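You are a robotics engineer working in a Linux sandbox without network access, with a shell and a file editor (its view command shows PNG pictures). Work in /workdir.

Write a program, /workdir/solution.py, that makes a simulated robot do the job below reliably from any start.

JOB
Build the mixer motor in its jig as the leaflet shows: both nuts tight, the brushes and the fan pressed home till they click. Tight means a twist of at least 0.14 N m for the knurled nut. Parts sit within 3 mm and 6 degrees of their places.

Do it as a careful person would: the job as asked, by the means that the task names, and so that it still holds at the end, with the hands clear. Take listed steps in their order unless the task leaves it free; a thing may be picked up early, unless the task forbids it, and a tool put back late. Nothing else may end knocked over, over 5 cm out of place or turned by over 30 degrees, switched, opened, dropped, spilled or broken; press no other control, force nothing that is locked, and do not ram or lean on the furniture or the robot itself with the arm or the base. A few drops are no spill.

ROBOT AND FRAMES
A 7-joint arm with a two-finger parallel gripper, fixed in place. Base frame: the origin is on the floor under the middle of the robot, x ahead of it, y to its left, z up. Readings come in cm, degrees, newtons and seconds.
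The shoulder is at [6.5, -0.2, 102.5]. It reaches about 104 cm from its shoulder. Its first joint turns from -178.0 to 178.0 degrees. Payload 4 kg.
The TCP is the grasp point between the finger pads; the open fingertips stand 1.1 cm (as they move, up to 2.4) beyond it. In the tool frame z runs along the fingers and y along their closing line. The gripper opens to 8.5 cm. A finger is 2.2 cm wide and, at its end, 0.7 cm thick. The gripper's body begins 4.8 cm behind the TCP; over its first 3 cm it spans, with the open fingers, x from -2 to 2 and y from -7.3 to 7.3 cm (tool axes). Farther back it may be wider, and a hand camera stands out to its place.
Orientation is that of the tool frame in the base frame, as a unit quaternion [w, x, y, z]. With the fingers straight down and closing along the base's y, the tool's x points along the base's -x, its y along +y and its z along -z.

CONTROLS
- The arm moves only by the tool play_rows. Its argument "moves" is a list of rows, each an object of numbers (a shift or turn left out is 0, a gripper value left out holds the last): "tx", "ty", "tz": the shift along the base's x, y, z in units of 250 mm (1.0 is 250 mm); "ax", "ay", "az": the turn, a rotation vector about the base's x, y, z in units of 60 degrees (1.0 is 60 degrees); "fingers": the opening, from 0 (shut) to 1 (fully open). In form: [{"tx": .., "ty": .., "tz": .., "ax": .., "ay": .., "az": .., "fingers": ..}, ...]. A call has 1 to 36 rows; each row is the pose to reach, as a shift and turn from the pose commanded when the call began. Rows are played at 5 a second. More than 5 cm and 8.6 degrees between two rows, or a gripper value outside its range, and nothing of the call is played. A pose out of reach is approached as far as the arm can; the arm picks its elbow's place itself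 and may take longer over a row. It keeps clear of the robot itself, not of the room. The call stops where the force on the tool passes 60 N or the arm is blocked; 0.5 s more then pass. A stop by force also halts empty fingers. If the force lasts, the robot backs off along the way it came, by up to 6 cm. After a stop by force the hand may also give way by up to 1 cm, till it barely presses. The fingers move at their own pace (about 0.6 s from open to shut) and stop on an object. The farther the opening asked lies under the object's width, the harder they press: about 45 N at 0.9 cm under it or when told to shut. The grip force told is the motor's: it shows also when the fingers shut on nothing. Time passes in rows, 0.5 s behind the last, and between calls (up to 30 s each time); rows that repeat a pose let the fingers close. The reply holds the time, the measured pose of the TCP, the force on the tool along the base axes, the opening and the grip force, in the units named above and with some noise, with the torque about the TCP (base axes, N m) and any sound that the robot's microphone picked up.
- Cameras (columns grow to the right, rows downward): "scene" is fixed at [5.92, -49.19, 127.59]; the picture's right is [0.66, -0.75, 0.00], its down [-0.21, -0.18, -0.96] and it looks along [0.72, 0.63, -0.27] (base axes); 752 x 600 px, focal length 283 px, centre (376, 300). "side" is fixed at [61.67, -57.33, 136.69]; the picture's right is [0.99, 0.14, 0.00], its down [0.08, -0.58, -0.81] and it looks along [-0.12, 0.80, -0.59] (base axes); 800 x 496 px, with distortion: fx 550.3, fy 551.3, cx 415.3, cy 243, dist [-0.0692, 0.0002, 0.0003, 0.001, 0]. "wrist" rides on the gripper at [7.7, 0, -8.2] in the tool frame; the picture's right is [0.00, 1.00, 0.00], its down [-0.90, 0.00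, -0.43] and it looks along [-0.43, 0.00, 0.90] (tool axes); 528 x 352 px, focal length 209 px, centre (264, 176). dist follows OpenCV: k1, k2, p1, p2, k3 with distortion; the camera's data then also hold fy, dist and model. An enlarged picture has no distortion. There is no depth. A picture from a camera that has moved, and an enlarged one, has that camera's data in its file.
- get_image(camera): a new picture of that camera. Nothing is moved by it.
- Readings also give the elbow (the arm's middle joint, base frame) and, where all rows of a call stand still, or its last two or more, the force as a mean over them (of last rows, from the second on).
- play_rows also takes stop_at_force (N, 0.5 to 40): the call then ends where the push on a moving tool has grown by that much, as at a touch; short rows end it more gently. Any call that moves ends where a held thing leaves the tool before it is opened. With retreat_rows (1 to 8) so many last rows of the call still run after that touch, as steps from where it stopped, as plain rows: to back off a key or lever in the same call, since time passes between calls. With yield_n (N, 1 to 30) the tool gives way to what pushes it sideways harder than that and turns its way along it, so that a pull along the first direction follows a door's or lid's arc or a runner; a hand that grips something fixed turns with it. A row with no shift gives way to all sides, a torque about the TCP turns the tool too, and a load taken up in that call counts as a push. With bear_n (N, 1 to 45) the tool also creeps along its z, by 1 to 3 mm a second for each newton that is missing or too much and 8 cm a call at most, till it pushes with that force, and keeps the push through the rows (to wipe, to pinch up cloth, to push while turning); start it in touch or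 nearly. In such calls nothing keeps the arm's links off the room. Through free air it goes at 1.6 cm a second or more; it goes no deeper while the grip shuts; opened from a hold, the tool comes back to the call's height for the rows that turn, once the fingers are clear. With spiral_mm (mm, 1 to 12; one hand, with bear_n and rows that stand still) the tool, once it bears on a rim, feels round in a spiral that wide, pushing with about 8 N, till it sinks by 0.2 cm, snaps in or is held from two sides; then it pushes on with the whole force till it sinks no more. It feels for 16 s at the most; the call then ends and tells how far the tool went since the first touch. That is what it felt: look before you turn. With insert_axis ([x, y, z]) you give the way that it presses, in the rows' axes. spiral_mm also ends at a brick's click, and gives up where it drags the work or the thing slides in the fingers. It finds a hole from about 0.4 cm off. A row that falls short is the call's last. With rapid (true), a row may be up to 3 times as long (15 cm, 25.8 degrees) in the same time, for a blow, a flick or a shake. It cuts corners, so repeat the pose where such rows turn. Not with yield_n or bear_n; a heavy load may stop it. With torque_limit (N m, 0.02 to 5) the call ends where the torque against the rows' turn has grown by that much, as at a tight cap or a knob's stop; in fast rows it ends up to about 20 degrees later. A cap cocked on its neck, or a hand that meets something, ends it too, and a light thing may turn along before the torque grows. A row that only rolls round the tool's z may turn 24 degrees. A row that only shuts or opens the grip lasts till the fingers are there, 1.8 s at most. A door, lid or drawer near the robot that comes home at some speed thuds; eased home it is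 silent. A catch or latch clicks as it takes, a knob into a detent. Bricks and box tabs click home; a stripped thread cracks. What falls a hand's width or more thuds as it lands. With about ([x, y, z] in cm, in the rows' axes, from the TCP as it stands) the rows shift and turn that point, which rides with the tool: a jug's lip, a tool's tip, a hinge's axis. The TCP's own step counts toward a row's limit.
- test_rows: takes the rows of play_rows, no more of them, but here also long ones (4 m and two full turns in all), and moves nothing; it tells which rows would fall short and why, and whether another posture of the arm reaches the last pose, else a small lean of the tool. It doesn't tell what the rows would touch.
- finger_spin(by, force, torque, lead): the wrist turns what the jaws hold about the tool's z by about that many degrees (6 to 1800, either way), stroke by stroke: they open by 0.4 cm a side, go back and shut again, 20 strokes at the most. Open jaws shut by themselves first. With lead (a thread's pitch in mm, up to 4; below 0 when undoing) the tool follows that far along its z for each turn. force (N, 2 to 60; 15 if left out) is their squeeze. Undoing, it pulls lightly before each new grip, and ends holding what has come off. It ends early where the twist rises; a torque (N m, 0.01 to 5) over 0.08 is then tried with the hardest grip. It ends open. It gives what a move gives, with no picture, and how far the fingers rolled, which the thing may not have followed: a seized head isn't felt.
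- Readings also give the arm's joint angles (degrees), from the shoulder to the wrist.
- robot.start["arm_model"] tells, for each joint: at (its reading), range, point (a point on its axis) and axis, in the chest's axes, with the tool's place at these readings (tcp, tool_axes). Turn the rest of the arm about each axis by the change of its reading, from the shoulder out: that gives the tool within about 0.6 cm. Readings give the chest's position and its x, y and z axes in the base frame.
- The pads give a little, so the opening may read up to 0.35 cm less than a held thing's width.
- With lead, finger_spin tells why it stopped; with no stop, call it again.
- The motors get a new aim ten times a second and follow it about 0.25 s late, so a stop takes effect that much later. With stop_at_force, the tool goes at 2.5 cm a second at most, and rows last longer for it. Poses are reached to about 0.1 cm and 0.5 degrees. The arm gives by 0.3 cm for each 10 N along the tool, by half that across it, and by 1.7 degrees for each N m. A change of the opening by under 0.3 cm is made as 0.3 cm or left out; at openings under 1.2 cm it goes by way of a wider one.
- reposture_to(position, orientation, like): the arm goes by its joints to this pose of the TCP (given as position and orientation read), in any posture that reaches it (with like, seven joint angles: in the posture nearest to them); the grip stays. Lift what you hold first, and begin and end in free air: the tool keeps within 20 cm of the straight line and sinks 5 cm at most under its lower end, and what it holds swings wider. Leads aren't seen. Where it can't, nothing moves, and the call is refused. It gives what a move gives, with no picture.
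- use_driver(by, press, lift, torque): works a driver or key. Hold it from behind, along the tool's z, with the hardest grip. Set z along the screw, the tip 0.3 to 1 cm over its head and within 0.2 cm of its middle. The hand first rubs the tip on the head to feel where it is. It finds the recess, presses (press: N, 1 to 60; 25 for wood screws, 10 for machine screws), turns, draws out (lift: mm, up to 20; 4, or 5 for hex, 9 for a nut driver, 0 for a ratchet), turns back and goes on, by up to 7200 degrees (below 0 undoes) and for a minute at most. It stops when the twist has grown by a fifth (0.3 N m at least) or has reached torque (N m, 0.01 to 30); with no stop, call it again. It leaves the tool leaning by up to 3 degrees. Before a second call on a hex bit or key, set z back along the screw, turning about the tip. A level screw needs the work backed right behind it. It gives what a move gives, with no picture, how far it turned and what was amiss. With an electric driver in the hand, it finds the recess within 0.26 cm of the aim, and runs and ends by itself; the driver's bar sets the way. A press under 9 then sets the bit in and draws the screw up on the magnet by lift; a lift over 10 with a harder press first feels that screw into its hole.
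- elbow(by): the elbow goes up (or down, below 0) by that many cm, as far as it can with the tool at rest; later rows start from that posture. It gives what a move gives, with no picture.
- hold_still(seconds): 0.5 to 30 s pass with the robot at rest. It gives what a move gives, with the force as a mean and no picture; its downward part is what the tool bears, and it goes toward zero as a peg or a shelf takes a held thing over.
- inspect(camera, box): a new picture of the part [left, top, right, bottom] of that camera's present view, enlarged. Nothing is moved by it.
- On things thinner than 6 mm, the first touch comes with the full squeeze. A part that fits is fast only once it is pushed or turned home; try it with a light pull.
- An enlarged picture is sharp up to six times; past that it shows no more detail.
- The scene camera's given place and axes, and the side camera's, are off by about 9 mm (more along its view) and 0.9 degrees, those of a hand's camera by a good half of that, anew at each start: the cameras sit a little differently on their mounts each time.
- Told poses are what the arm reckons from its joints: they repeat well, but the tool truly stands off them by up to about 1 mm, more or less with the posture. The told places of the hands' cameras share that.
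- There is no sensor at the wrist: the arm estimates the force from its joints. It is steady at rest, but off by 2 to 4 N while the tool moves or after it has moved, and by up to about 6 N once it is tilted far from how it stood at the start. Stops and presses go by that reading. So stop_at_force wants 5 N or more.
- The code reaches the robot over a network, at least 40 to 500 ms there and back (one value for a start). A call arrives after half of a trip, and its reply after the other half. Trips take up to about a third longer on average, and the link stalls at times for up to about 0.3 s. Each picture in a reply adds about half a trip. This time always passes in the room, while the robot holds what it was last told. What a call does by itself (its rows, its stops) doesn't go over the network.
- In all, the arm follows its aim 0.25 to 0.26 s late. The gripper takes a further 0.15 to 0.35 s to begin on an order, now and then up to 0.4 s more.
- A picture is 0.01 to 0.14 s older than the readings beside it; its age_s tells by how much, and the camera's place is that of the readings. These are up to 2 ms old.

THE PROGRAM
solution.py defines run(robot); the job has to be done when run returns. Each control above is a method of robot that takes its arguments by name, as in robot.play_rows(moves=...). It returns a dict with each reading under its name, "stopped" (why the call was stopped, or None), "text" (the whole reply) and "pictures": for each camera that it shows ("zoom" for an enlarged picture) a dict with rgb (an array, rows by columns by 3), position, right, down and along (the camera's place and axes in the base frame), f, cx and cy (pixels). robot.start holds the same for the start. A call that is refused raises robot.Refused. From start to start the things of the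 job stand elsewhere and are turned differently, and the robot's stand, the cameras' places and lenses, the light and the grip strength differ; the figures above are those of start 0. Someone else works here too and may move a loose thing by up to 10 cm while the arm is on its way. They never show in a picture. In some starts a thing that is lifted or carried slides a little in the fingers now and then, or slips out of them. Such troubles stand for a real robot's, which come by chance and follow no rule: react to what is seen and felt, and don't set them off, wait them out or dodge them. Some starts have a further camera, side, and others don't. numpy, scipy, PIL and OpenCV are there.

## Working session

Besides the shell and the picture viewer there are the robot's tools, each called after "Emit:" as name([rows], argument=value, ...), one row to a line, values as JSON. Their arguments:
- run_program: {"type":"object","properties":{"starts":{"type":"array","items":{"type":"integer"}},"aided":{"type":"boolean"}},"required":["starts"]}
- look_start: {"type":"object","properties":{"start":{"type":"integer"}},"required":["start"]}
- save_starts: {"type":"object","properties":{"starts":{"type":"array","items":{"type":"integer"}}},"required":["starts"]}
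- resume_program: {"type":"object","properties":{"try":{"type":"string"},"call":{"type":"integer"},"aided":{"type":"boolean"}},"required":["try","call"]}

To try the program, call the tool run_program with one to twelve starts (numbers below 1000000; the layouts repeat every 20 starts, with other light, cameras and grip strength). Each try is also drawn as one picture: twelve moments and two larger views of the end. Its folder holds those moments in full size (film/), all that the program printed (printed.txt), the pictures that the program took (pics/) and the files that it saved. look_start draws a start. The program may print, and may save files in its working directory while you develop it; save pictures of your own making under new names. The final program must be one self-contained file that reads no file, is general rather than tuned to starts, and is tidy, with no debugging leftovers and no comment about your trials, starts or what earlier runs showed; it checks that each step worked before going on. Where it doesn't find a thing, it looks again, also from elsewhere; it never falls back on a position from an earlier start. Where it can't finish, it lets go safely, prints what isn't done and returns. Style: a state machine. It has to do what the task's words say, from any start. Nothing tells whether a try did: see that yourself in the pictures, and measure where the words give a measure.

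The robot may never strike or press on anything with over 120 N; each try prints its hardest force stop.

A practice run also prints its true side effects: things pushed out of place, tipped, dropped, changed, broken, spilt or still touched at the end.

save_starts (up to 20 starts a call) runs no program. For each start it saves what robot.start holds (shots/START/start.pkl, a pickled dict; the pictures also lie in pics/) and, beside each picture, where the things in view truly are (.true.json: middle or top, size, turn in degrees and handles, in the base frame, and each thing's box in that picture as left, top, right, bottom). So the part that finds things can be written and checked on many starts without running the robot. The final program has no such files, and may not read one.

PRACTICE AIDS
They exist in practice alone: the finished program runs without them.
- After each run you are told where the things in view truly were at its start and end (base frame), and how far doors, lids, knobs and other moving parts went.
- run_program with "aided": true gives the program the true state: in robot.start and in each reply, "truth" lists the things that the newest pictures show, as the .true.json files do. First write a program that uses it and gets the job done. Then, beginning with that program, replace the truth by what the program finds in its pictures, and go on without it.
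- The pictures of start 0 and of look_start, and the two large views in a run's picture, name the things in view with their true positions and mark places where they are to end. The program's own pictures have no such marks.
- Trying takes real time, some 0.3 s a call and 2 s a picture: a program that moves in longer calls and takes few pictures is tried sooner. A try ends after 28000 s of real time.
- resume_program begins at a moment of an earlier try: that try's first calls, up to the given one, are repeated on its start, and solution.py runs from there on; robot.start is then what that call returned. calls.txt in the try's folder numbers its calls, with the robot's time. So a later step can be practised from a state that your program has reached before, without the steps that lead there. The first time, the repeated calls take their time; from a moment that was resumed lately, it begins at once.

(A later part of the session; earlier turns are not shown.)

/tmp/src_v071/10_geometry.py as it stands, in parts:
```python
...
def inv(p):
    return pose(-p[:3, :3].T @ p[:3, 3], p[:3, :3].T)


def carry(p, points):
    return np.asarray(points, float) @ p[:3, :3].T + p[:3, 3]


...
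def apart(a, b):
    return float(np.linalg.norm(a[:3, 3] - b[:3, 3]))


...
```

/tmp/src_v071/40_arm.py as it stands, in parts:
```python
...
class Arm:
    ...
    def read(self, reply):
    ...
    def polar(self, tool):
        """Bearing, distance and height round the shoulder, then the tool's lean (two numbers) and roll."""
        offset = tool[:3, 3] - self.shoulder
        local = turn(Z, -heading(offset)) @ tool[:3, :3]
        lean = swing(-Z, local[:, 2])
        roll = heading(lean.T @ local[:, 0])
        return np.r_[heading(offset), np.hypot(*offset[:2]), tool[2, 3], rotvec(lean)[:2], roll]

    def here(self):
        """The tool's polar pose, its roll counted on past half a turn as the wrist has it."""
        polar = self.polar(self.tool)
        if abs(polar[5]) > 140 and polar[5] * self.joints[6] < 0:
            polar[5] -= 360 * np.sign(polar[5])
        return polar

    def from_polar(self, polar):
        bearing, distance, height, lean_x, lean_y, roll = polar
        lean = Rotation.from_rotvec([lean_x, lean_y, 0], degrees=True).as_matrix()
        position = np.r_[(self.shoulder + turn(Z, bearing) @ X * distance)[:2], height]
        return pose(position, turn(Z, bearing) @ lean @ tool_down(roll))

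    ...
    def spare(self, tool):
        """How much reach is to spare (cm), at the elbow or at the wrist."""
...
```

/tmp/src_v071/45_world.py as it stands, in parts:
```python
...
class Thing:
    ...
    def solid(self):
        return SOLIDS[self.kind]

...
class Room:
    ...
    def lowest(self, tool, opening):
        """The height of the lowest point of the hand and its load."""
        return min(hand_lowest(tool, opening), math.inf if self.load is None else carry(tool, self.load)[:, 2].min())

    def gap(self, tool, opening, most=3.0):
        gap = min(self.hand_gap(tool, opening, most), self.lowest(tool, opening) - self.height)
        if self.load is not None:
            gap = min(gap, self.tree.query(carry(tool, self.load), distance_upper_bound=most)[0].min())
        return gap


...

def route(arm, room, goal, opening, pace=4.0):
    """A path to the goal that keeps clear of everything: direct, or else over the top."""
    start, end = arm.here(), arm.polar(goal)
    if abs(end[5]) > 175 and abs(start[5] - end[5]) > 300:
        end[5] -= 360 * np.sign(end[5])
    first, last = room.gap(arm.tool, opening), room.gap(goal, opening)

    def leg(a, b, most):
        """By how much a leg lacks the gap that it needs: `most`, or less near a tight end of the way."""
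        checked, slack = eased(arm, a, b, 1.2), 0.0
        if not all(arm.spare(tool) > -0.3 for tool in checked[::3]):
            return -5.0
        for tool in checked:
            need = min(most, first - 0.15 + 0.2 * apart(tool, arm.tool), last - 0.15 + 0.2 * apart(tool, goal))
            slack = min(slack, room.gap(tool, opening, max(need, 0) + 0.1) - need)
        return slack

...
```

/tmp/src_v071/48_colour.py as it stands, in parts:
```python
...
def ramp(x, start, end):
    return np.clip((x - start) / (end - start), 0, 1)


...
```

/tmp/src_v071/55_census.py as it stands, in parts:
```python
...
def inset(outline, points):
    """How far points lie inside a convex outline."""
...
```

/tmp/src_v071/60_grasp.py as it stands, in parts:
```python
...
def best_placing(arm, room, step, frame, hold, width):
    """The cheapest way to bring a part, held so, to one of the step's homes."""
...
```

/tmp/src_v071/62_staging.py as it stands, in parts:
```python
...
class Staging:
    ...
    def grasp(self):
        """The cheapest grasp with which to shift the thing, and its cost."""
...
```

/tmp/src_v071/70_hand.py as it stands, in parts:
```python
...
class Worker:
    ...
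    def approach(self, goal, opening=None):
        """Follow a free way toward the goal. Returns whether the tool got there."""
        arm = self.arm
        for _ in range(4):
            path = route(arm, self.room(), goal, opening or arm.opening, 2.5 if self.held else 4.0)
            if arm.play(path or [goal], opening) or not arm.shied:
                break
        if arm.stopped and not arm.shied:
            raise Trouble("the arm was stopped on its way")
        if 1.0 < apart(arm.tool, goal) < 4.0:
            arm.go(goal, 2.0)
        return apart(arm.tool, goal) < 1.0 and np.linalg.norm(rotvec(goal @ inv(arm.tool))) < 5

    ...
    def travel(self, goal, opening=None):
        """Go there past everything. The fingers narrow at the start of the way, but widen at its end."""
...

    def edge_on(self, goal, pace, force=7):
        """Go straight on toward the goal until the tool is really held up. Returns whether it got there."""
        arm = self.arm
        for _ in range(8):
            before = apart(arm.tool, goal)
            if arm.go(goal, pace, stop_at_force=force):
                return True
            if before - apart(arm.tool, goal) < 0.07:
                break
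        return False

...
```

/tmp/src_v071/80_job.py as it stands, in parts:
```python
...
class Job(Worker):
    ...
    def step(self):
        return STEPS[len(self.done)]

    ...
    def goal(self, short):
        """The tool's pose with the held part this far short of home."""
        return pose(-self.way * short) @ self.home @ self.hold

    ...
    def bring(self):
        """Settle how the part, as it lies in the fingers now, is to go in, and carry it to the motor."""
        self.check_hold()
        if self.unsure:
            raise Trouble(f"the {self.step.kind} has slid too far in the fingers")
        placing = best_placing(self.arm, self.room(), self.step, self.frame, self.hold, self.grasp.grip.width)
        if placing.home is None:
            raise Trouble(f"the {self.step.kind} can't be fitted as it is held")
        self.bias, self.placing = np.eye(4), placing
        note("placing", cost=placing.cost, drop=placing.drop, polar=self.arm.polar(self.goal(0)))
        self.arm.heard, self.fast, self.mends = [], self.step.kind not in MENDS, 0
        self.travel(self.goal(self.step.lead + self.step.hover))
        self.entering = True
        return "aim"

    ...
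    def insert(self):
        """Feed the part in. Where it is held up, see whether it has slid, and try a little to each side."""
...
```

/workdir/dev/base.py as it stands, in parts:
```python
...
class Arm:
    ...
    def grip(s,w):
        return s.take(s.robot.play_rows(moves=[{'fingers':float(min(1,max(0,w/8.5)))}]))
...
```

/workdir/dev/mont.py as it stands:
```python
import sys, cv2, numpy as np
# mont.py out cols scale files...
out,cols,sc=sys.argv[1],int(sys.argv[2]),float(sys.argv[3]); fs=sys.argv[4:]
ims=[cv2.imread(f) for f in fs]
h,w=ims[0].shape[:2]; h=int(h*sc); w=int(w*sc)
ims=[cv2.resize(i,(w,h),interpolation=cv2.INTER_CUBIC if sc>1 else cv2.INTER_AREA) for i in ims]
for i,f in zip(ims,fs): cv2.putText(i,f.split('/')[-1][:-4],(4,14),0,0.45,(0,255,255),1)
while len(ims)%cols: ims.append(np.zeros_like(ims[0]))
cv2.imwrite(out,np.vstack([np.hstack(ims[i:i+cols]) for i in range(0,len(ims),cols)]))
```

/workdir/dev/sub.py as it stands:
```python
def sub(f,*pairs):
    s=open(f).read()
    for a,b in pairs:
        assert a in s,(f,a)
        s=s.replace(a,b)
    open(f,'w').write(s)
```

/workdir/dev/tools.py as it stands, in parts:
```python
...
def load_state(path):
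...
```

View /workdir/runs/072_start365/film.png

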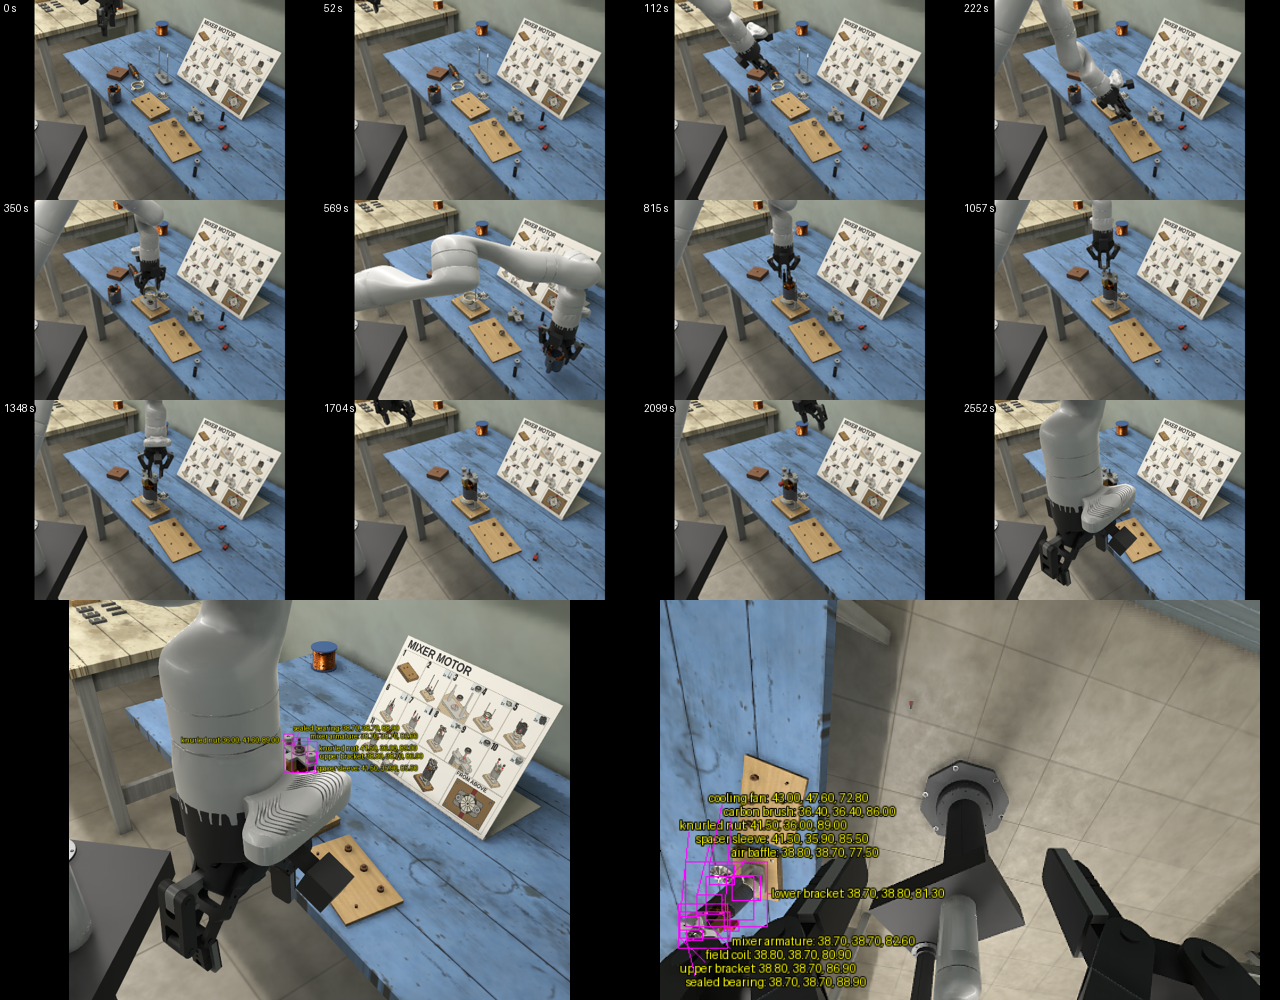

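```bash
cd /workdir && python - <<'E'
import sys; sys.path.insert(0,'dev')
from sub import sub
sub('src/45_world.py',('''def route(arm, room, goal, opening, pace=4.0):
    """A path to the goal that keeps clear of everything: direct, or else over the top."""
    start, end = arm.here(), arm.polar(goal)
''','''def route(arm, room, start, goal, opening, pace):
    """A path from a polar pose to the goal that keeps clear of everything: direct, or else over the top."""
    origin, end = arm.from_polar(start), arm.polar(goal)
'''),("first, last = room.gap(arm.tool, opening)","first, last = room.gap(origin, opening)"),("0.2 * apart(tool, arm.tool)","0.2 * apart(tool, origin)"))
sub('src/70_hand.py',("route(arm, self.room(), goal, opening","route(arm, self.room(), arm.here(), goal, opening"),
('''    def edge_on(self''','''    def peril(self, tool):
        """How bad a fall of the load from here would be: by its height, and its nearness to the edge or out of reach."""
        load = carry(tool @ inv(self.hold), self.held.solid.middle)
        edge, distance = inset(self.bench.outline, load[None])[0], math.dist(load[:2], self.arm.shoulder[:2])
        return (load[2] - self.bench.height) * (0.1 + ramp(edge, 28, 4) ** 2 + ramp(distance, 62, 86) ** 2)

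    def convey(self, goal):
        """Carry the load there; low at first and up only over the middle of the table, where that is safer."""
        arm, room, low = self.arm, self.room(), self.arm.polar(goal)
        low[2] -= room.lowest(goal, arm.opening) - self.bench.height - 4.5

        def cost(*stops):
            starts = [arm.here()] + [arm.polar(stop) for stop in stops]
            try:
                return sum(self.peril(tool) for start, stop in zip(starts, stops)
                           for tool in route(arm, room, start, stop, arm.opening, 2.5))
            except Trouble:
                return math.inf

        options = [(0.8 * cost(goal), goal)]
        for swung in range(-24, 25, 8):
            stops = [arm.from_polar(np.r_[low[0] + swung, distance, low[2:]]) for distance in range(56, 72, 3)]
            stops = [stop for stop in stops if arm.spare(stop) > 2 and room.gap(stop, arm.opening) > 2.5]
            for stop in sorted(stops, key=self.peril)[:1]:
                options.append((cost(stop, goal), stop))
        stop = min(options, key=lambda option: option[0])[1]
        note("convey", costs=[option[0] for option in options], stop=arm.polar(stop))
        if stop is not goal:
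            self.approach(stop)
        self.travel(goal)

    def edge_on(self'''))
sub('src/80_job.py',("        self.travel(self.goal(self.step.lead + self.step.hover))","        (self.travel if self.entering else self.convey)(self.goal(self.step.lead + self.step.hover))"))
E
grep -n "route(" src/*.py; grep -n "def inset" -A8 src/*.py;  grep -n "def ramp" -A4 src/*.py
cat > /tmp/t17.py <<'E'
__name__='x'
exec(open('/workdir/dev/tools.py').read())
import time
load_chart=lambda *a: None
def note(what,**k): print('   ',np.round(k['costs']),k['stop'].round(),end='')
for r in ('365','360'):
  for f in sorted(glob.glob(f'runs/072_start{r}/s*_bring.pkl')):
    job=load_state(f[5:])
    if job.entering: continue
    job.placing=best_placing(job.arm, job.room(), job.step, job.frame, job.hold, job.grasp.grip.width); job.bias=np.eye(4)
    job.approach=job.travel=lambda g: None
    print(job.step.title[:9], job.arm.here()[:2].round(),end=''); t=time.time()
    job.convey(job.goal(job.step.lead+job.step.hover)); print(round(time.time()-t,1))
E
python /tmp/t17.py
```

```text
src/45_world.py:106:def route(arm, room, start, goal, opening, pace):
src/70_hand.py:78:            path = route(arm, self.room(), arm.here(), goal, opening or arm.opening, 2.5 if self.held else 4.0)
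src/70_hand.py:123:                           for tool in route(arm, room, start, stop, arm.opening, 2.5))
src/55_census.py:187:def inset(outline, points):
src/55_census.py-188-    """How far points lie inside a convex outline."""
src/55_census.py-189-    sides = np.roll(outline, -1, 0) - outline
src/55_census.py-190-    normals = sides[:, ::-1] * (-1, 1) / np.linalg.norm(sides, axis=1, keepdims=True)
src/55_census.py-191-    normals *= np.sign(((outline.mean(0) - outline) * normals).sum(1))[:, None]
src/55_census.py-192-    depth = np.full(points.shape[:-1], np.inf)
src/55_census.py-193-    for corner, normal in zip(outline, normals):
src/55_census.py-194-        depth = np.minimum(depth, (points[..., :2] - corner) @ normal)
src/55_census.py-195-    return depth
src/48_colour.py:5:def ramp(x, start, end):
src/48_colour.py-6-    return np.clip((x - start) / (end - start), 0, 1)
src/48_colour.py-7-
src/48_colour.py-8-
src/48_colour.py-9-def table_colour(pictures):
lower bra [57. 68.]    [40. 70. 57. 54. 71.] [46. 50. 91. -0. -5. -1.]0.6
lower bea [33. 52.]    [154. 194. 202. 185. 206. 217. 262.] [ 50.  50.  79.  -3. -35.  -5.]6.0
air baffl [65. 58.]    [154. 136. 118. 128. 162.] [50. 65. 79. -1.  0. 85.]1.1
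field coi [68. 44.]    [330. 652. 550. 445. 178. 285.] [58. 65. 82. -0.  0. 85.]6.7
field coi [ 8. 66.]    [248. 189. 187. 185. 198. 241.] [50. 65. 82.  0.  0. 85.]4.1
armature [62. 65.]    [316. 289. 736. 191. 190. 169. 241. 313.] [56. 65. 90. 55. -4. 86.]4.1
sleeve [29. 72.]    [150. 185. 173. 141. 142. 160. 209. 272.] [46. 65. 81.  4. -3. 50.]1.6
sleeve [ 7. 54.]    [383. 220. 193. 241. 229. 242. 275. 319.] [29. 68. 81. -0. -0. 59.]3.0
upper bra [34. 63.]    [114. 172. 145. 127. 125. 137. 208.] [50. 51. 94.  0.  0. 85.]1.5
upper bea [27. 53.]    [142. 121.  99.  85.  83.  95. 161. 207.] [50. 65. 79. -0. -0. -5.]1.6
nut [39. 70.]    [ 82. 167. 149.  78.  76.  88. 123. 174.] [54. 65. 80. -0. -0. 50.]1.1
nut [12. 55.]    [207. 137. 107.  89.  86. 151. 177. 214.] [45. 65. 80. -0. -0. 59.]1.3
brush [26. 69.]    [293. 353. 271. 252. 247. 267. 363. 269.] [51. 62. 79. -0.  0. -6.]5.1
brush [17. 66.]    [346. 354. 272. 253. 257. 266. 361. 378.] [43. 62. 79.  0. -0. -6.]5.3
brush [13. 62.]    [277. 357. 275. 256. 260. 269. 362. 377.] [43. 62. 79. -0.  0. -6.]5.5
lower bra [24. 66.]    [ 60. 108. 118.  89. 696.] [ 26.  48.  91.   0.  -0. -26.]1.8
lower bea [ 9. 43.]    [177. 136. 168. 198. 230. 280. 650. 670.] [  6.  59.  79. -18. -30. -30.]8.3
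air baffl [55. 66.]    [298. 241. 287. 235. 213. 394.] [30. 65. 79.  0.  0. 60.]3.6
field coi [40. 62.]    [157. 187. 218. 152. 136. 170. 265. 439.] [30. 65. 82. -1. -0. 60.]3.2
armature [33. 63.]    [ 538.  219.  228.  224.  215.  597.  799. 1027.] [ 31.  65.  90. -28. -48. -31.]4.0
sleeve [28. 58.]    [110. 163. 140. 130. 107. 186. 307. 519.] [33. 65. 81. -0.  0. 26.]1.7
sleeve [18. 63.]    [ 97. 147. 133. 126. 131. 156. 219. 346.] [26. 49. 96.  0.  0. 34.]1.4
upper bra [38. 43.]    [295. 463. 436. 414. 428. 430. 527. 509.] [ 31.  48.  95.  -3.  -5. -31.]10.3
upper bea [ 1. 42.]    [174. 100.  91.  85. 156. 241. 469. 701.] [22. 62. 79. -0.  0. 15.]5.4
nut [-17.  44.]    [265.  98.  87.  88. 101. 143. 407. 623.] [17. 62. 80. -0.  0. 26.]3.7
nut [-6. 72.]    [ 88.  86.  93. 114. 198. 235. 330. 495.] [ 2. 59. 80. -0.  0. 34.]5.9
nut [-24.  50.]    [153.  92.  84.  80. 140. 164. 224. 344.] [18. 62. 80. -0.  1. 34.]1.6
brush [ 6. 58.]    [217. 261. 256. 252. 270. 213. 329. 598.] [ 44.  68.  79.   0.   0. -35.]6.0
brush [-5. 55.]    [ 43.  41.  37.  32.  35.  43.  70. 243.] [ 18.  65.  79.   0.   0. 154.]2.6
fan [-12.  52.]    [ 78. 105.  96.  86.  95. 136. 321. 489.] [30. 50. 99.  0.  0. 28.]2.9
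fan [ 1. 52.]    [108. 103.  93.  83.  93. 133. 345. 525.] [22. 62. 79.  0.  0. 21.]3.5
```

```bash
cd /workdir && python - <<'E'
import sys; sys.path.insert(0,'dev')
from sub import sub
sub('src/70_hand.py',("        if stop is not goal:\n","        if stop is not goal and not arm.twisted:\n"),
('"""How bad a fall of the load from here would be: by its height, and its nearness to the edge or out of reach."""','"""How bad a fall of the load from here would be: by its height, and how near the edge or far out it is."""'))
E
python dev/final.py /tmp/fin.py; ./mk.sh; rm -rf runs/05[0-9]_*/pics runs/04[0-9]_*/pics; df -h /workdir | tail -1
```

```text
unused in keep_to {'pixels'}
2569 lines; longest 120 ; over 120: 0
/dev/vda        252G   27G   55G  33% /
```

Emit:
run_program(starts=[365,307,360,335,338,332,205,314])

```text
start 365: the program ran to its end; ended at 1797 s after 769 calls; force stops 0; side effects: none; picture: runs/073_start365/film.png
truly, at the start (base frame, cm): lower bracket middle [41.2, 60.5, 80.3], turned 128.0 degrees; sealed bearing middle [50.1, 28.8, 73.7], turned -54.0 degrees; mixer armature middle [25.2, 64.6, 73.8], turned -149.0 degrees; air baffle middle [30.4, 52.4, 72.8], turned 67.0 degrees; field coil middle [22.7, 40.9, 75.6], turned 92.0 degrees; upper bracket middle [58.4, 34.6, 73.7], turned -72.0 degrees; sealed bearing middle [53.6, 23.9, 73.7], turned -54.0 degrees; spacer sleeve middle [69.1, 35.5, 74.1], turned -17.0 degrees; spacer sleeve middle [59.3, 6.3, 74.1], turned 33.0 degrees; knurled nut middle [59.9, 11.6, 72.8], turned -49.0 degrees; carbon brush middle [69.3, 30.8, 72.7], turned -53.0 degrees; knurled nut middle [60.5, 44.1, 72.8], turned 42.0 degrees; carbon brush middle [70.2, 20.6, 72.7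], turned -33.0 degrees; cooling fan middle [43.0, 47.6, 72.8], turned -117.0 degrees; drilled block middle [18.4, 60.9, 73.2], turned -16.0 degrees
truly, at the end (base frame, cm): lower bracket middle [38.7, 38.8, 81.3], turned 134.0 degrees; sealed bearing middle [38.7, 38.8, 75.1], turned -29.0 degrees; mixer armature middle [38.7, 38.7, 82.7], turned -139.0 degrees; air baffle middle [38.7, 38.7, 77.5], turned 134.0 degrees; field coil middle [38.7, 38.7, 80.9], turned 134.0 degrees; upper bracket middle [38.8, 38.7, 86.9], turned -46.0 degrees; sealed bearing middle [38.8, 38.7, 88.9], turned -5.0 degrees; spacer sleeve middle [36.0, 41.5, 85.5], turned 88.0 degrees; spacer sleeve middle [41.5, 35.9, 85.5], turned 130.0 degrees; knurled nut middle [41.5, 36.0, 89.0], turned 19.0 degrees; carbon brush middle [36.4, 36.4, 86.0], turned -46.0 degrees; knurled nut middle [36.0, 41.6, 89.0], turned 124.0 degrees; carbon brush middle [41.1, 41.0, 86.0], turned 134.0 degrees; cooling fan middle [38.8, 38.7, 90.9], turned -45.0 degrees; parts board middle [50.8, 21.9, 73.0], turned -54.0 degrees
done 14 None the upper bracket has slid in the fingers

start 307: the program ran to its end; ended at 2501 s after 1078 calls; force stops 0; side effects: none; picture: runs/073_start307/film.png
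truly, at the start (base frame, cm): lower bracket middle [4.7, 64.6, 80.3], turned -94.0 degrees; sealed bearing middle [47.7, 32.3, 73.7], turned -55.0 degrees; mixer armature middle [20.5, 44.4, 74.0], turned 89.0 degrees; air baffle middle [21.8, 37.9, 72.8], turned -51.0 degrees; field coil middle [33.0, 61.1, 75.6], turned -35.0 degrees; upper bracket middle [44.0, 51.4, 73.7], turned 61.0 degrees; sealed bearing middle [51.2, 27.4, 73.7], turned -55.0 degrees; spacer sleeve middle [41.5, 62.5, 74.1], turned -147.0 degrees; spacer sleeve middle [27.5, 53.6, 74.1], turned 175.0 degrees; knurled nut middle [66.8, 29.7, 72.8], turned -134.0 degrees; carbon brush middle [61.9, 38.6, 72.7], turned -67.0 degrees; knurled nut middle [54.0, 50.0, 72.8], turned 119.0 degrees; carbon brush middle [63.0, 19.9, 72.7], turned -54.0 degrees; cooling fan middle [40.5, 29.1, 73.9], turned -82.0 degrees; parts board middle [48.3, 25.4, 73.0], turned -55.0 degrees
truly, at the end (base frame, cm): lower bracket middle [35.2, 42.3, 81.3], turned 134.0 degrees; mixer armature middle [35.2, 42.3, 82.6], turned -135.0 degrees; air baffle middle [35.2, 42.3, 77.5], turned -46.0 degrees; field coil middle [35.2, 42.3, 80.9], turned -46.0 degrees; upper bracket middle [35.2, 42.3, 86.9], turned 134.0 degrees; sealed bearing middle [35.2, 42.3, 88.8], turned -20.0 degrees; spacer sleeve middle [32.5, 45.1, 85.5], turned -98.0 degrees; spacer sleeve middle [38.0, 39.5, 85.5], turned 91.0 degrees; knurled nut middle [32.5, 45.1, 89.0], turned -78.0 degrees; carbon brush middle [37.6, 44.6, 86.0], turned -46.0 degrees; knurled nut middle [37.9, 39.5, 89.0], turned 127.0 degrees; carbon brush middle [32.9, 40.0, 86.0], turned -45.0 degrees; cooling fan middle [35.2, 42.3, 90.9], turned -15.0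 degrees; parts board middle [48.3, 25.5, 73.0], turned -55.0 degrees
done 14 None the part slipped out of the fingers

start 360: the program ran to its end; ended at 1955 s after 938 calls; force stops 0; side effects: none; picture: runs/073_start360/film.png
truly, at the start (base frame, cm): lower bracket middle [65.4, 28.6, 80.3], turned -40.0 degrees; sealed bearing middle [48.6, 6.5, 73.7], turned -92.0 degrees; mixer armature middle [45.2, 65.8, 73.8], turned 61.0 degrees; air baffle middle [43.6, 53.8, 72.8], turned 18.0 degrees; field coil middle [53.5, 39.3, 75.6], turned -100.0 degrees; upper bracket middle [41.6, 28.5, 73.7], turned -44.0 degrees; sealed bearing middle [48.4, 0.5, 73.7], turned -92.0 degrees; spacer sleeve middle [65.8, 19.4, 74.1], turned -167.0 degrees; spacer sleeve middle [57.8, 27.0, 74.1], turned -179.0 degrees; knurled nut middle [77.9, -7.8, 72.8], turned -47.0 degrees; carbon brush middle [65.5, 6.0, 72.7], turned -93.0 degrees; knurled nut middle [48.3, -12.9, 72.8], turned 24.0 degrees; carbon brush middle [62.4, -4.5, 72.7], turned -75.0 degrees; cooling fan middle [57.1, -10.6, 72.8], turned 50.0 degrees; parts board middle [44.9, 0.6, 73.0], turned -92.0 degrees
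truly, at the end (base frame, cm): lower bracket middle [49.8, 25.0, 81.3], turned -91.0 degrees; sealed bearing middle [49.8, 25.0, 75.1], turned -54.0 degrees; mixer armature middle [49.8, 25.0, 82.6], turned 78.0 degrees; air baffle middle [49.8, 25.1, 77.5], turned 89.0 degrees; field coil middle [49.8, 25.1, 80.9], turned -91.0 degrees; upper bracket middle [49.8, 25.1, 86.9], turned -91.0 degrees; sealed bearing middle [49.8, 25.0, 88.9], turned -72.0 degrees; spacer sleeve middle [49.7, 21.2, 85.5], turned -127.0 degrees; spacer sleeve middle [49.8, 28.9, 85.5], turned 118.0 degrees; knurled nut middle [49.8, 21.1, 89.0], turned -10.0 degrees; carbon brush middle [46.5, 25.1, 86.0], turned -91.0 degrees; knurled nut middle [49.8, 28.9, 89.0], turned 60.0 degrees; carbon brush middle [53.1, 25.0, 86.0], turned 90.0 degrees; cooling fan middle [49.8, 25.0, 90.9], turned 120.0 degrees; parts board middle [44.9, 0.6, 73.0], turned -92.0 degrees
done 14 None the part slipped out of the fingers

start 335: the program ran to its end; ended at 882 s after 361 calls; force stops 0; side effects: none; picture: runs/073_start335/film.png
truly, at the start (base frame, cm): lower bracket middle [28.2, 64.2, 80.3], turned -118.0 degrees; sealed bearing middle [43.0, 28.2, 73.7], turned -45.0 degrees; mixer armature middle [5.2, 72.8, 73.8], turned 133.0 degrees; air baffle middle [-0.1, 64.2, 72.9], turned 61.0 degrees; field coil middle [19.4, 45.4, 75.6], turned -110.0 degrees; upper bracket middle [38.8, 53.1, 73.7], turned -45.0 degrees; sealed bearing middle [47.2, 23.9, 73.7], turned -45.0 degrees; spacer sleeve middle [61.2, 21.2, 74.1], turned 41.0 degrees; spacer sleeve middle [26.6, 32.4, 74.1], turned 62.0 degrees; knurled nut middle [76.7, 32.7, 72.8], turned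 -166.0 degrees; carbon brush middle [62.0, 32.8, 72.7], turned -32.0 degrees; knurled nut middle [32.5, 22.0, 72.8], turned -153.0 degrees; carbon brush middle [59.6, 24.7, 72.7], turned -50.0 degrees; cooling fan middle [48.9, 8.0, 72.8], turned -54.0 degrees; parts board middle [44.8, 21.4, 73.0], turned -45.0 degrees; drilled block middle [14.7, 64.2, 73.2], turned -45.0 degrees
truly, at the end (base frame, cm): lower bracket middle [31.7, 38.8, 81.3], turned 135.0 degrees; sealed bearing middle [31.7, 38.8, 75.2], turned -64.0 degrees; mixer armature middle [12.3, 79.9, 73.8], turned -27.0 degrees; air baffle middle [-0.1, 64.3, 72.8], turned 60.0 degrees; field coil middle [19.4, 45.4, 75.6], turned -110.0 degrees; upper bracket middle [38.8, 53.1, 73.7], turned -45.0 degrees; sealed bearing middle [47.3, 23.9, 73.7], turned -45.0 degrees; spacer sleeve middle [61.2, 21.2, 74.1], turned 41.0 degrees; spacer sleeve middle [26.6, 32.4, 74.1], turned 62.0 degrees; knurled nut middle [76.7, 32.7, 72.8], turned -166.0 degrees; carbon brush middle [62.0, 32.8, 72.7], turned -32.0 degrees; knurled nut middle [32.5, 22.0, 72.8], turned -153.0 degrees; carbon brush middle [59.6, 24.7, 72.7], turned -50.0 degrees; cooling fan middle [48.9, 8.0, 72.8], turned -54.0 degrees
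done 2 None the armature is no longer there

start 338: the program ran to its end; ended at 3444 s after 1537 calls; force stops 0; side effects: none; picture: runs/073_start338/film.png
truly, at the start (base frame, cm): lower bracket middle [26.4, 52.3, 80.3], turned -127.0 degrees; sealed bearing middle [52.3, 27.0, 73.7], turned -45.0 degrees; mixer armature middle [31.0, 34.7, 73.8], turned -163.0 degrees; air baffle middle [7.2, 69.2, 72.8], turned -2.0 degrees; field coil middle [46.3, 58.2, 75.6], turned 59.0 degrees; upper bracket middle [58.0, 37.7, 73.7], turned 89.0 degrees; sealed bearing middle [56.6, 22.8, 73.7], turned -45.0 degrees; spacer sleeve middle [39.7, 27.4, 74.1], turned -38.0 degrees; spacer sleeve middle [73.7, 37.3, 74.1], turned -127.0 degrees; knurled nut middle [62.5, 6.2, 72.8], turned -163.0 degrees; carbon brush middle [68.2, 31.3, 72.7], turned -35.0 degrees; knurled nut middle [41.1, 50.2, 72.8], turned 21.0 degrees; carbon brush middle [68.8, 19.0, 72.7], turned -38.0 degrees; cooling fan middle [47.3, 22.3, 74.0], turned -125.0 degrees; parts board middle [54.1, 20.3, 73.0], turned -45.0 degrees
truly, at the end (base frame, cm): lower bracket middle [38.7, 38.8, 81.3], turned 134.0 degrees; sealed bearing middle [38.8, 38.8, 75.1], turned -46.0 degrees; mixer armature middle [38.8, 38.7, 82.6], turned -135.0 degrees; air baffle middle [38.8, 38.7, 77.5], turned -46.0 degrees; field coil middle [38.8, 38.7, 80.9], turned 134.0 degrees; upper bracket middle [38.8, 38.8, 86.9], turned 135.0 degrees; sealed bearing middle [38.8, 38.8, 88.9], turned -25.0 degrees; spacer sleeve middle [41.5, 36.0, 85.5], turned 175.0 degrees; spacer sleeve middle [36.0, 41.5, 85.5], turned -8.0 degrees; knurled nut middle [36.0, 41.5, 89.0], turned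 -87.0 degrees; carbon brush middle [41.1, 41.1, 86.0], turned 135.0 degrees; knurled nut middle [41.5, 36.0, 89.0], turned -75.0 degrees; carbon brush middle [36.5, 36.5, 86.0], turned -45.0 degrees; cooling fan middle [38.8, 38.8, 90.9], turned -135.0 degrees; parts board middle [54.1, 20.3, 73.0], turned -45.0 degrees
done 14 None the brush lies on its side

start 332: the program ran to its end; ended at 1754 s after 1137 calls; force stops 0; side effects: none; picture: runs/073_start332/film.png
truly, at the start (base frame, cm): lower bracket middle [29.6, 51.6, 80.3], turned -104.0 degrees; sealed bearing middle [50.9, 26.3, 73.7], turned -47.0 degrees; mixer armature middle [33.4, 66.4, 73.8], turned -167.0 degrees; air baffle middle [13.8, 71.1, 72.8], turned 60.0 degrees; field coil middle [45.8, 51.0, 75.6], turned -45.0 degrees; upper bracket middle [36.1, 30.1, 73.7], turned 79.0 degrees; sealed bearing middle [55.0, 21.9, 73.7], turned -47.0 degrees; spacer sleeve middle [49.0, 29.2, 74.9], turned 160.0 degrees; spacer sleeve middle [62.5, 5.7, 74.1], turned -127.0 degrees; knurled nut middle [58.1, 31.1, 72.8], turned -94.0 degrees; carbon brush middle [64.6, 26.2, 72.7], turned -33.0 degrees; knurled nut middle [66.4, 31.9, 72.8], turned -115.0 degrees; carbon brush middle [67.8, 23.9, 72.7], turned -29.0 degrees; cooling fan middle [71.8, 15.4, 72.8], turned 159.0 degrees; parts board middle [52.5, 19.5, 73.0], turned -47.0 degrees
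truly, at the end (base frame, cm): lower bracket middle [38.7, 38.8, 81.3], turned -45.0 degrees; mixer armature middle [38.7, 38.8, 82.6], turned -134.0 degrees; air baffle middle [38.7, 38.8, 77.5], turned 135.0 degrees; field coil middle [38.7, 38.8, 80.9], turned -45.0 degrees; upper bracket middle [36.1, 30.1, 73.7], turned 79.0 degrees; sealed bearing middle [55.0, 21.9, 73.7], turned -47.0 degrees; spacer sleeve middle [35.9, 41.5, 85.5], turned -28.0 degrees; knurled nut middle [58.1, 31.1, 72.8], turned -94.0 degrees; carbon brush middle [64.6, 26.2, 72.7], turned -33.0 degrees; knurled nut middle [66.4, 31.9, 72.8], turned -115.0 degrees; carbon brush middle [67.8, 23.9, 72.7], turned -29.0 degrees; cooling fan middle [71.8, 15.4, 72.8], turned 159.0 degrees
done 6 None no sleeve is to be found

start 205: the program ran to its end; ended at 2655 s after 1353 calls; force stops 0; side effects: none; picture: runs/073_start205/film.png
truly, at the start (base frame, cm): lower bracket middle [41.2, 60.5, 80.3], turned 128.0 degrees; sealed bearing middle [50.1, 28.8, 73.7], turned -54.0 degrees; mixer armature middle [25.2, 64.6, 73.8], turned -149.0 degrees; air baffle middle [30.4, 52.4, 72.8], turned 67.0 degrees; field coil middle [22.7, 40.9, 75.6], turned 92.0 degrees; upper bracket middle [58.4, 34.6, 73.7], turned -72.0 degrees; sealed bearing middle [53.6, 23.9, 73.7], turned -54.0 degrees; spacer sleeve middle [69.1, 35.5, 74.1], turned -17.0 degrees; spacer sleeve middle [59.3, 6.3, 74.1], turned 33.0 degrees; knurled nut middle [59.9, 11.6, 72.8], turned -49.0 degrees; carbon brush middle [69.3, 30.8, 72.7], turned -53.0 degrees; knurled nut middle [60.5, 44.1, 72.8], turned 42.0 degrees; carbon brush middle [70.2, 20.6, 72.7], turned -33.0 degrees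; cooling fan middle [43.0, 47.6, 72.8], turned -117.0 degrees; parts board middle [50.8, 21.9, 73.0], turned -54.0 degrees
truly, at the end (base frame, cm): lower bracket middle [38.7, 38.8, 81.3], turned 135.0 degrees; sealed bearing middle [38.7, 38.8, 75.1], turned -43.0 degrees; mixer armature middle [38.7, 38.8, 82.6], turned -123.0 degrees; air baffle middle [38.8, 38.8, 77.5], turned 135.0 degrees; field coil middle [38.8, 38.8, 80.9], turned 135.0 degrees; upper bracket middle [38.8, 38.7, 86.9], turned -46.0 degrees; sealed bearing middle [38.8, 38.8, 88.9], turned -35.0 degrees; spacer sleeve middle [36.0, 41.5, 85.5], turned 59.0 degrees; spacer sleeve middle [41.4, 36.0, 85.5], turned 130.0 degrees; knurled nut middle [41.5, 36.0, 89.0], turned 20.0 degrees; carbon brush middle [46.4, 32.3, 72.9], turned -169.0 degrees; knurled nut middle [36.0, 41.6, 89.0], turned 118.0 degrees; carbon brush middle [36.4, 36.4, 86.0], turned -45.0 degrees; cooling fan middle [43.0, 47.6, 72.8], turned -117.0 degrees
done 12 None no brush is to be found

start 314: the program ran to its end; ended at 1700 s after 741 calls; force stops 0; side effects: none; picture: runs/073_start314/film.png
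truly, at the start (base frame, cm): lower bracket middle [24.0, 75.3, 80.3], turned 118.0 degrees; sealed bearing middle [37.7, 37.7, 73.7], turned -45.0 degrees; mixer armature middle [31.7, 66.0, 73.8], turned -167.0 degrees; air baffle middle [2.8, 68.3, 72.8], turned -51.0 degrees; field coil middle [15.5, 58.4, 75.6], turned 47.0 degrees; upper bracket middle [46.0, 52.8, 73.7], turned 31.0 degrees; sealed bearing middle [41.9, 33.4, 73.7], turned -45.0 degrees; spacer sleeve middle [49.2, 60.3, 74.1], turned -53.0 degrees; spacer sleeve middle [17.7, 46.2, 74.1], turned -175.0 degrees; knurled nut middle [16.0, 50.3, 72.8], turned -50.0 degrees; carbon brush middle [47.6, 39.3, 72.7], turned -13.0 degrees; knurled nut middle [35.4, 53.7, 72.8], turned 157.0 degrees; carbon brush middle [53.2, 39.0, 72.7], turned -44.0 degrees; cooling fan middle [58.0, 23.7, 72.8], turned 4.0 degrees; parts board middle [39.5, 31.0, 73.0], turned -45.0 degrees
truly, at the end (base frame, cm): lower bracket middle [28.1, 49.4, 81.3], turned 135.0 degrees; sealed bearing middle [28.1, 49.4, 75.1], turned -21.0 degrees; mixer armature middle [28.1, 49.4, 82.6], turned 135.0 degrees; air baffle middle [28.2, 49.4, 77.5], turned -46.0 degrees; field coil middle [28.1, 49.4, 80.9], turned 134.0 degrees; upper bracket middle [28.1, 49.4, 86.9], turned 135.0 degrees; sealed bearing middle [28.1, 49.4, 88.9], turned -12.0 degrees; spacer sleeve middle [30.9, 46.6, 85.5], turned -2.0 degrees; spacer sleeve middle [25.4, 52.1, 85.5], turned -147.0 degrees; knurled nut middle [30.9, 46.6, 89.0], turned -32.0 degrees; carbon brush middle [25.8, 47.1, 86.0], turned -45.0 degrees; knurled nut middle [25.4, 52.2, 89.0], turned 179.0 degrees; carbon brush middle [30.4, 51.7, 86.0], turned 135.0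 degrees; cooling fan middle [28.1, 49.4, 90.9], turned 77.0 degrees; parts board middle [39.5, 31.0, 73.0], turned -45.0 degrees
done 14 None the air baffle has slid in the fingers
```

```bash
cd /workdir; for d in runs/073_*; do echo == $d; grep -h "TROUBLE\|LOST" $d/log.txt | grep -v "slid in the f" | sed 's/width.*at=//; s/text=stopped in//; s/: the held.*//' | cut -c1-110; done; ./lg 073 335 170 240 "push\|anchor\|==" 170
```

```text
== runs/073_start205
[535] LOST [51.49 42.06 96.47]  row 10
[535] TROUBLE in bring: the part slipped out of the fingers 
[600] TROUBLE in plan: there is no way to grasp the brush 
[607] TROUBLE in plan: there is no way to grasp the brush 
[669] TROUBLE in plan: there is no way to grasp the brush 
[676] TROUBLE in plan: there is no way to grasp the brush 
[740] TROUBLE in plan: there is no way to grasp the brush 
[747] TROUBLE in plan: there is no way to grasp the brush 
[867] TROUBLE in choose: the brush is not where it was seen 
[931] TROUBLE in plan: there is no way to grasp the brush 
[937] TROUBLE in plan: there is no way to grasp the brush 
[999] TROUBLE in plan: there is no way to grasp the brush 
[1006] TROUBLE in plan: there is no way to grasp the brush 
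== runs/073_start307
[134] LOST [40.93 41.8  94.14]  row 16
[134] TROUBLE in bring: the part slipped out of the fingers 
[414] LOST [69.42 12.65 84.09]  row 13
[414] TROUBLE in set_down: the part slipped out of the fingers 
[491] TROUBLE in bring: the armature has slid too far in the fingers 
[504] TROUBLE in set_down: the armature had to be put back 
[521] TROUBLE in bring: the armature has slid too far in the fingers 
[529] TROUBLE in set_down: the armature had to be put back 
[826] LOST [53.2  48.93 85.2 ]  row 4
[826] TROUBLE in bring: the part slipped out of the fingers 
== runs/073_start314
[94] LOST [25.5  71.67 92.15]  row 6
[94] TROUBLE in pick: the part slipped out of the fingers 
== runs/073_start332
[290] LOST [41.76 42.06 98.95]  row 19
[290] TROUBLE in bring: the part slipped out of the fingers 
[302] TROUBLE in choose: the sleeve is not where it was seen 
[363] TROUBLE in plan: there is no way to grasp the sleeve 
[367] TROUBLE in plan: there is no way to grasp the sleeve 
[426] TROUBLE in plan: there is no way to grasp the sleeve 
[430] TROUBLE in plan: there is no way to grasp the sleeve 
[491] TROUBLE in plan: there is no way to grasp the sleeve 
[495] TROUBLE in plan: there is no way to grasp the sleeve 
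[560] TROUBLE in choose: the sleeve is not where it was seen 
[713] TROUBLE in choose: the sleeve is not where it was seen 
[776] TROUBLE in choose: the sleeve is not where it was seen 
[957] TROUBLE in plan: there is no way to grasp the sleeve 
[961] TROUBLE in plan: there is no way to grasp the sleeve 
[1024] TROUBLE in choose: the sleeve is not where it was seen 
== runs/073_start335
[95] LOST [26.4  60.71 92.12]  row 6
[95] TROUBLE in pick: the part slipped out of the fingers 
[261] TROUBLE in pick: the armature is no longer there 
[268] TROUBLE in pick: the armature is no longer there 
[275] TROUBLE in pick: the armature is no longer there 
[283] TROUBLE in pick: the armature is no longer there 
[290] TROUBLE in pick: the armature is no longer there 
[302] TROUBLE in pick: the armature is no longer there 
[309] TROUBLE in pick: the armature is no longer there 
[316] TROUBLE in pick: the armature is no longer there 
[325] TROUBLE in pick: the armature is no longer there 
[332] TROUBLE in pick: the armature is no longer there 
[339] TROUBLE in pick: the armature is no longer there 
[346] TROUBLE in pick: the armature is no longer there 
[353] TROUBLE in pick: the armature is no longer there 
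== runs/073_start338
[96] TROUBLE in bring: the lower bracket has slid too far in the fingers 
[103] TROUBLE in set_down: the lower bracket had to be put back 
[213] LOST [32.97 58.7  95.99]  row 10
[213] TROUBLE in bring: the part slipped out of the fingers 
[404] LOST [39.71 27.41 93.64]  row 7
[404] TROUBLE in bring: the part slipped out of the fingers 
[528] TROUBLE in verify: the sleeve is not in its place 
[658] LOST [43.97 52.75 95.21]  row 9
[658] TROUBLE in bring: the part slipped out of the fingers 
[752] LOST [29.66 54.32 79.34]  row 10
[752] TROUBLE in bring: the part slipped out of the fingers 
[846] LOST [44.26 52.61 87.59]  row 5
[846] TROUBLE in bring: the part slipped out of the fingers 
[1107] LOST [55.04 42.72 79.19]  row 24
[1107] TROUBLE in bring: the part slipped out of the fingers 
[1171] TROUBLE in pick: the brush is no longer there 
[1178] TROUBLE in choose: the brush is not where it was seen 
[1246] LOST [55.22 46.49 78.88]  row 15
[1246] TROUBLE in bring: the part slipped out of the fingers 
[1316] TROUBLE in pick: the brush lies on its side 
== runs/073_start360
[297] LOST [54.24 27.99 99.06]  row 14
[297] TROUBLE in bring: the part slipped out of the fingers 
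[309] TROUBLE in choose: the sleeve is not where it was seen 
[484] LOST [63.54 23.15 79.12]  row 15
[484] TROUBLE in bring: the part slipped out of the fingers 
[544] TROUBLE in pick: the bearing is no longer there 
[549] TROUBLE in choose: the bearing is not where it was seen 
[739] LOST [64.54 12.53 78.78]  row 5
[739] TROUBLE in bring: the part slipped out of the fingers 
== runs/073_start365
[323] LOST [51.37 46.83 80.66]  row 12
[323] TROUBLE in bring: the part slipped out of the fingers 
[174] aimed gap=0.20 off=[-0.01 0.05 -0.1]
[175] in hand lower bracket share 0.61 at [31.65 38.68 82.23] moved [-0.07 0. -1.12] rot [0.44 -0.02 -0.5] by=0.01 slid=[-0. 0. 0.] turn=[0.02 -0.01 0.]
[177] inserted short=-0.00 force=[-0.1 -1.1 -2.] off=[-0.03 0. -0.]
[184] verified lower bracket share 0.56 at [31.69 38.74 81.39] moved [0.01 0.04 0.06] rot [-0.07 -0.01 0.12] local=[0.01 -0.03 0.06] tilt=0.07
[188] located bearing share 0.67 at [42.99 28.08 73.73] moved [0.11 -0.02 0.] rot [0. -0. -2.33] flat=True
[188] grasp kind=bearing staging=False pitch=35 hold=[-0.2 -0.54 2.78] polar=[36.84 45.95 76.16 17.69 -30.2 30.36]
[190] pre-grasp bearing share 0.68 at [42.99 28.11 73.72] moved [-0. 0.03 -0.01] rot [0.01 -0.01 0.] 
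[193] closed width=2.15 want=2.20 force=[0.8 -2.4 -0.4] err=[0.05 -0. 0.03]
[194] in hand bearing share 0.71 at [43.05 28.07 73.75] moved [0.06 -0.04 0.03] rot [-0.15 -0.04 -0.11] by=0.01 slid=[0. 0.01 0.01] turn=[-0.01 -0.02 0.]
[196] in hand bearing share 0.73 at [43.07 28.07 77.69] moved [0. -0.02 3.97] rot [-0.61 0.15 -0.11] by=0.02 slid=[0.02 -0. 0.01] turn=[-0. -0.54 0.]
[196] placing cost=1.02 drop=0.27 polar=[56.61 45.92 77.49 -7.43 -34.78 -11.22]
[196] convey costs=[159.53 144. 130.44 125.88 205.12 216.88 252.72 361.85] stop=[48.61 65. 79.27 -7.43 -34.78 -11.22]
[199] in hand bearing share 0.76 at [31.76 38.71 76.58] moved [-11.33 10.64 -1.12] rot [1.16 -0.01 -21.99] by=0.03 slid=[-0.03 0. -0.] turn=[0.01 0.85 -0.]
[203] aimed gap=0.35 off=[-0.02 0.01 -0.01]
[204] in hand bearing share 0.79 at [31.67 38.79 75.77] moved [-0.08 0.09 -0.83] rot [-0.42 -0.83 0.47] by=0.02 slid=[-0.02 -0. -0.] turn=[0.01 0.65 -0.]
[206] inserted short=0.42 force=[-1.9 -1.8 2.3] off=[-0.04 0.01 0.42]
```

```bash
cd /workdir && ./lg 073 335 236 292 "push\|anchor\|==" 170; ./lg 073 205 535 610 "push\|anchor\|==" 150; ./lg 073 332 290 370 "push\|anchor\|==" 150; python dev/mont.py /tmp/m1.png 2 0.7 runs/073_start335/n0261_pre*.jpg runs/073_start335/n0266_loc*.jpg runs/073_start205/n0600_loc*.jpg runs/073_start205/n0607_loc*.jpg runs/073_start332/n029*_trac*.jpg runs/073_start332/n0363_loc*.jpg
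```

```text
[241] seated aside=0 left=0.04
[243] JOINTS [33.7, 34.4, -34.9, 93.9, -157.6, -59.1, 90.8]
[244] JOINTS [33.6, 34.4, -34.9, 93.9, -157.5, -59.1, 90.8]
[246] JOINTS [30.8, 23.2, -40.1, 72.0, -165.3, -89.8, 97.9]
[247] REPOSTURE joints=[58.4 18.7 4.2 72.9 -1.6 88.5 -68.1] like=[55.86 10. 0. 90. 0. 80. -69.42]
[249] verified bearing share 0.78 at [31.69 38.75 75.03] moved [0. 0.02 -0.] rot [-0.14 -1.25 0.] local=[-0.01 0.02 1.7] tilt=1.27
[253] located air baffle share 0.54 at [-0.03 64.19 72.83] moved [-0.11 0.09 -0.2] rot [0. -0. -2.12] flat=True
[259] located armature share 0.49 at [5.36 72.87 73.89] moved [0.08 -0.04 0.35] rot [0.58 3.23 -0.18] flat=False
[259] grasp kind=armature staging=True pitch=100 hold=[-0.94 0.04 7.58] polar=[91.22 72.04 74.87 -5.97 -5.4 -47.89]
[261] pre-grasp armature share 0.14 at [5.46 72.97 73.89] moved [0.11 0.1 -0.] rot [-0.03 0.03 -0.13] 
[261] TROUBLE in pick: the armature is no longer there 
[266] located air baffle share 0.65 at [-0.04 64.24 72.83] moved [-0.01 0.04 -0.] rot [-0. 0. -0.02] flat=True
[266] grasp kind=armature staging=True pitch=130 hold=[-0.73 0.03 7.14] polar=[91.48 71.74 74.68 -28.35 -25.38 -48.16]
[268] pre-grasp armature share 0.12 at [5.38 72.96 73.88] moved [0.02 0.09 -0.01] rot [-0.01 0.01 -0.18] 
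[268] TROUBLE in pick: the armature is no longer there 
[273] located air baffle share 0.65 at [-0.04 64.22 72.83] moved [-0. -0.01 -0.] rot [0. -0. 0.02] flat=True
[273] grasp kind=armature staging=True pitch=-100 hold=[-0.94 0.04 7.58] polar=[91.22 72.04 74.87 -5.97 -5.4 132.11]
[275] pre-grasp armature share 0.12 at [5.34 72.82 73.89] moved [-0.02 -0.05 -0.] rot [-0.01 0.01 -0.56] 
[275] TROUBLE in pick: the armature is no longer there 
[281] located air baffle share 0.65 at [-0.05 64.23 72.83] moved [-0. 0.01 0.] rot [-0. 0. -0.02] flat=True
[281] grasp kind=armature staging=True pitch=150 hold=[-0.48 0.02 6.92] polar=[91.62 71.59 74.43 -43.34 -38.63 -48.29]
[283] pre-grasp armature share 0.13 at [5.35 72.89 73.88] moved [-0.01 0.02 -0.01] rot [-0.04 0.04 -0.31] 
[283] TROUBLE in pick: the armature is no longer there 
[288] located air baffle share 0.65 at [-0.05 64.25 72.83] moved [-0.01 0.02 -0.] rot [0. -0. 0.02] flat=True
[288] grasp kind=armature staging=True pitch=110 hold=[-0.99 0.05 12.14] polar=[88.64 75.17 74.77 -12.83 -12.7 -45.31]
[290] pre-grasp armature share 0.10 at [5.34 72.94 73.88] moved [-0.02 0.07 -0.] rot [0.02 -0.02 0.04] 
[290] TROUBLE in pick: the armature is no longer there 
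[535] STOP play_rows stopped in row 10: the held thing left the tool; the commanded pose is now the measured one
[535] HEARD ['heard: thud']
[535] LOST width=0.43 asked=0.40 at=[51.49 42.06 96.47] text=stopped in row 10: the held thing left the tool; the commanded pose is now the measured o
[535] TROUBLE in bring: the part slipped out of the fingers 
[593] stock brus99.0 missing []
[600] located brush share 0.52 at [46.39 32.3 72.91] moved [-0.01 -0.15 0.07] rot [-9.96 -0.12 3.18] flat=False
[600] TROUBLE in plan: there is no way to grasp the brush 
[607] located brush share 0.52 at [46.4 32.35 72.9] moved [0.01 0.05 -0.01] rot [3. 0.54 -0.2] flat=False
[607] TROUBLE in plan: there is no way to grasp the brush 
[290] STOP play_rows stopped in row 19: the held thing left the tool; the commanded pose is now the measured one
[290] HEARD ['heard: thud']
[290] LOST width=0.16 asked=0.20 at=[41.76 42.06 98.95] text=stopped in row 19: the held thing left the tool; the commanded pose is now the measured o
[290] TROUBLE in bring: the part slipped out of the fingers 
[296] traced sleeve share 0.45 at [35.04 41.04 87.84] moved [-0.73 -0.46 -0.83] rot [-0.84 -2.33 0.] standing=[2.3 0.]
[302] located sleeve share 0.29 at [35.06 40.81 88.18] moved [0.01 -0.23 0.34] rot [1.57 0.94 13.25] flat=False
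[302] TROUBLE in choose: the sleeve is not where it was seen 
[359] stock slee99.0 missing []
[363] located sleeve share 0.62 at [59.57 53.41 72.55] moved [0.18 -0.1 0.2] rot [-0.83 0.62 1.44] flat=True
[363] TROUBLE in plan: there is no way to grasp the sleeve 
[367] located sleeve share 0.52 at [59.56 53.41 72.55] moved [-0.01 0. -0.] rot [0.84 -0.61 -0.12] flat=True
[367] TROUBLE in plan: there is no way to grasp the sleeve 
```

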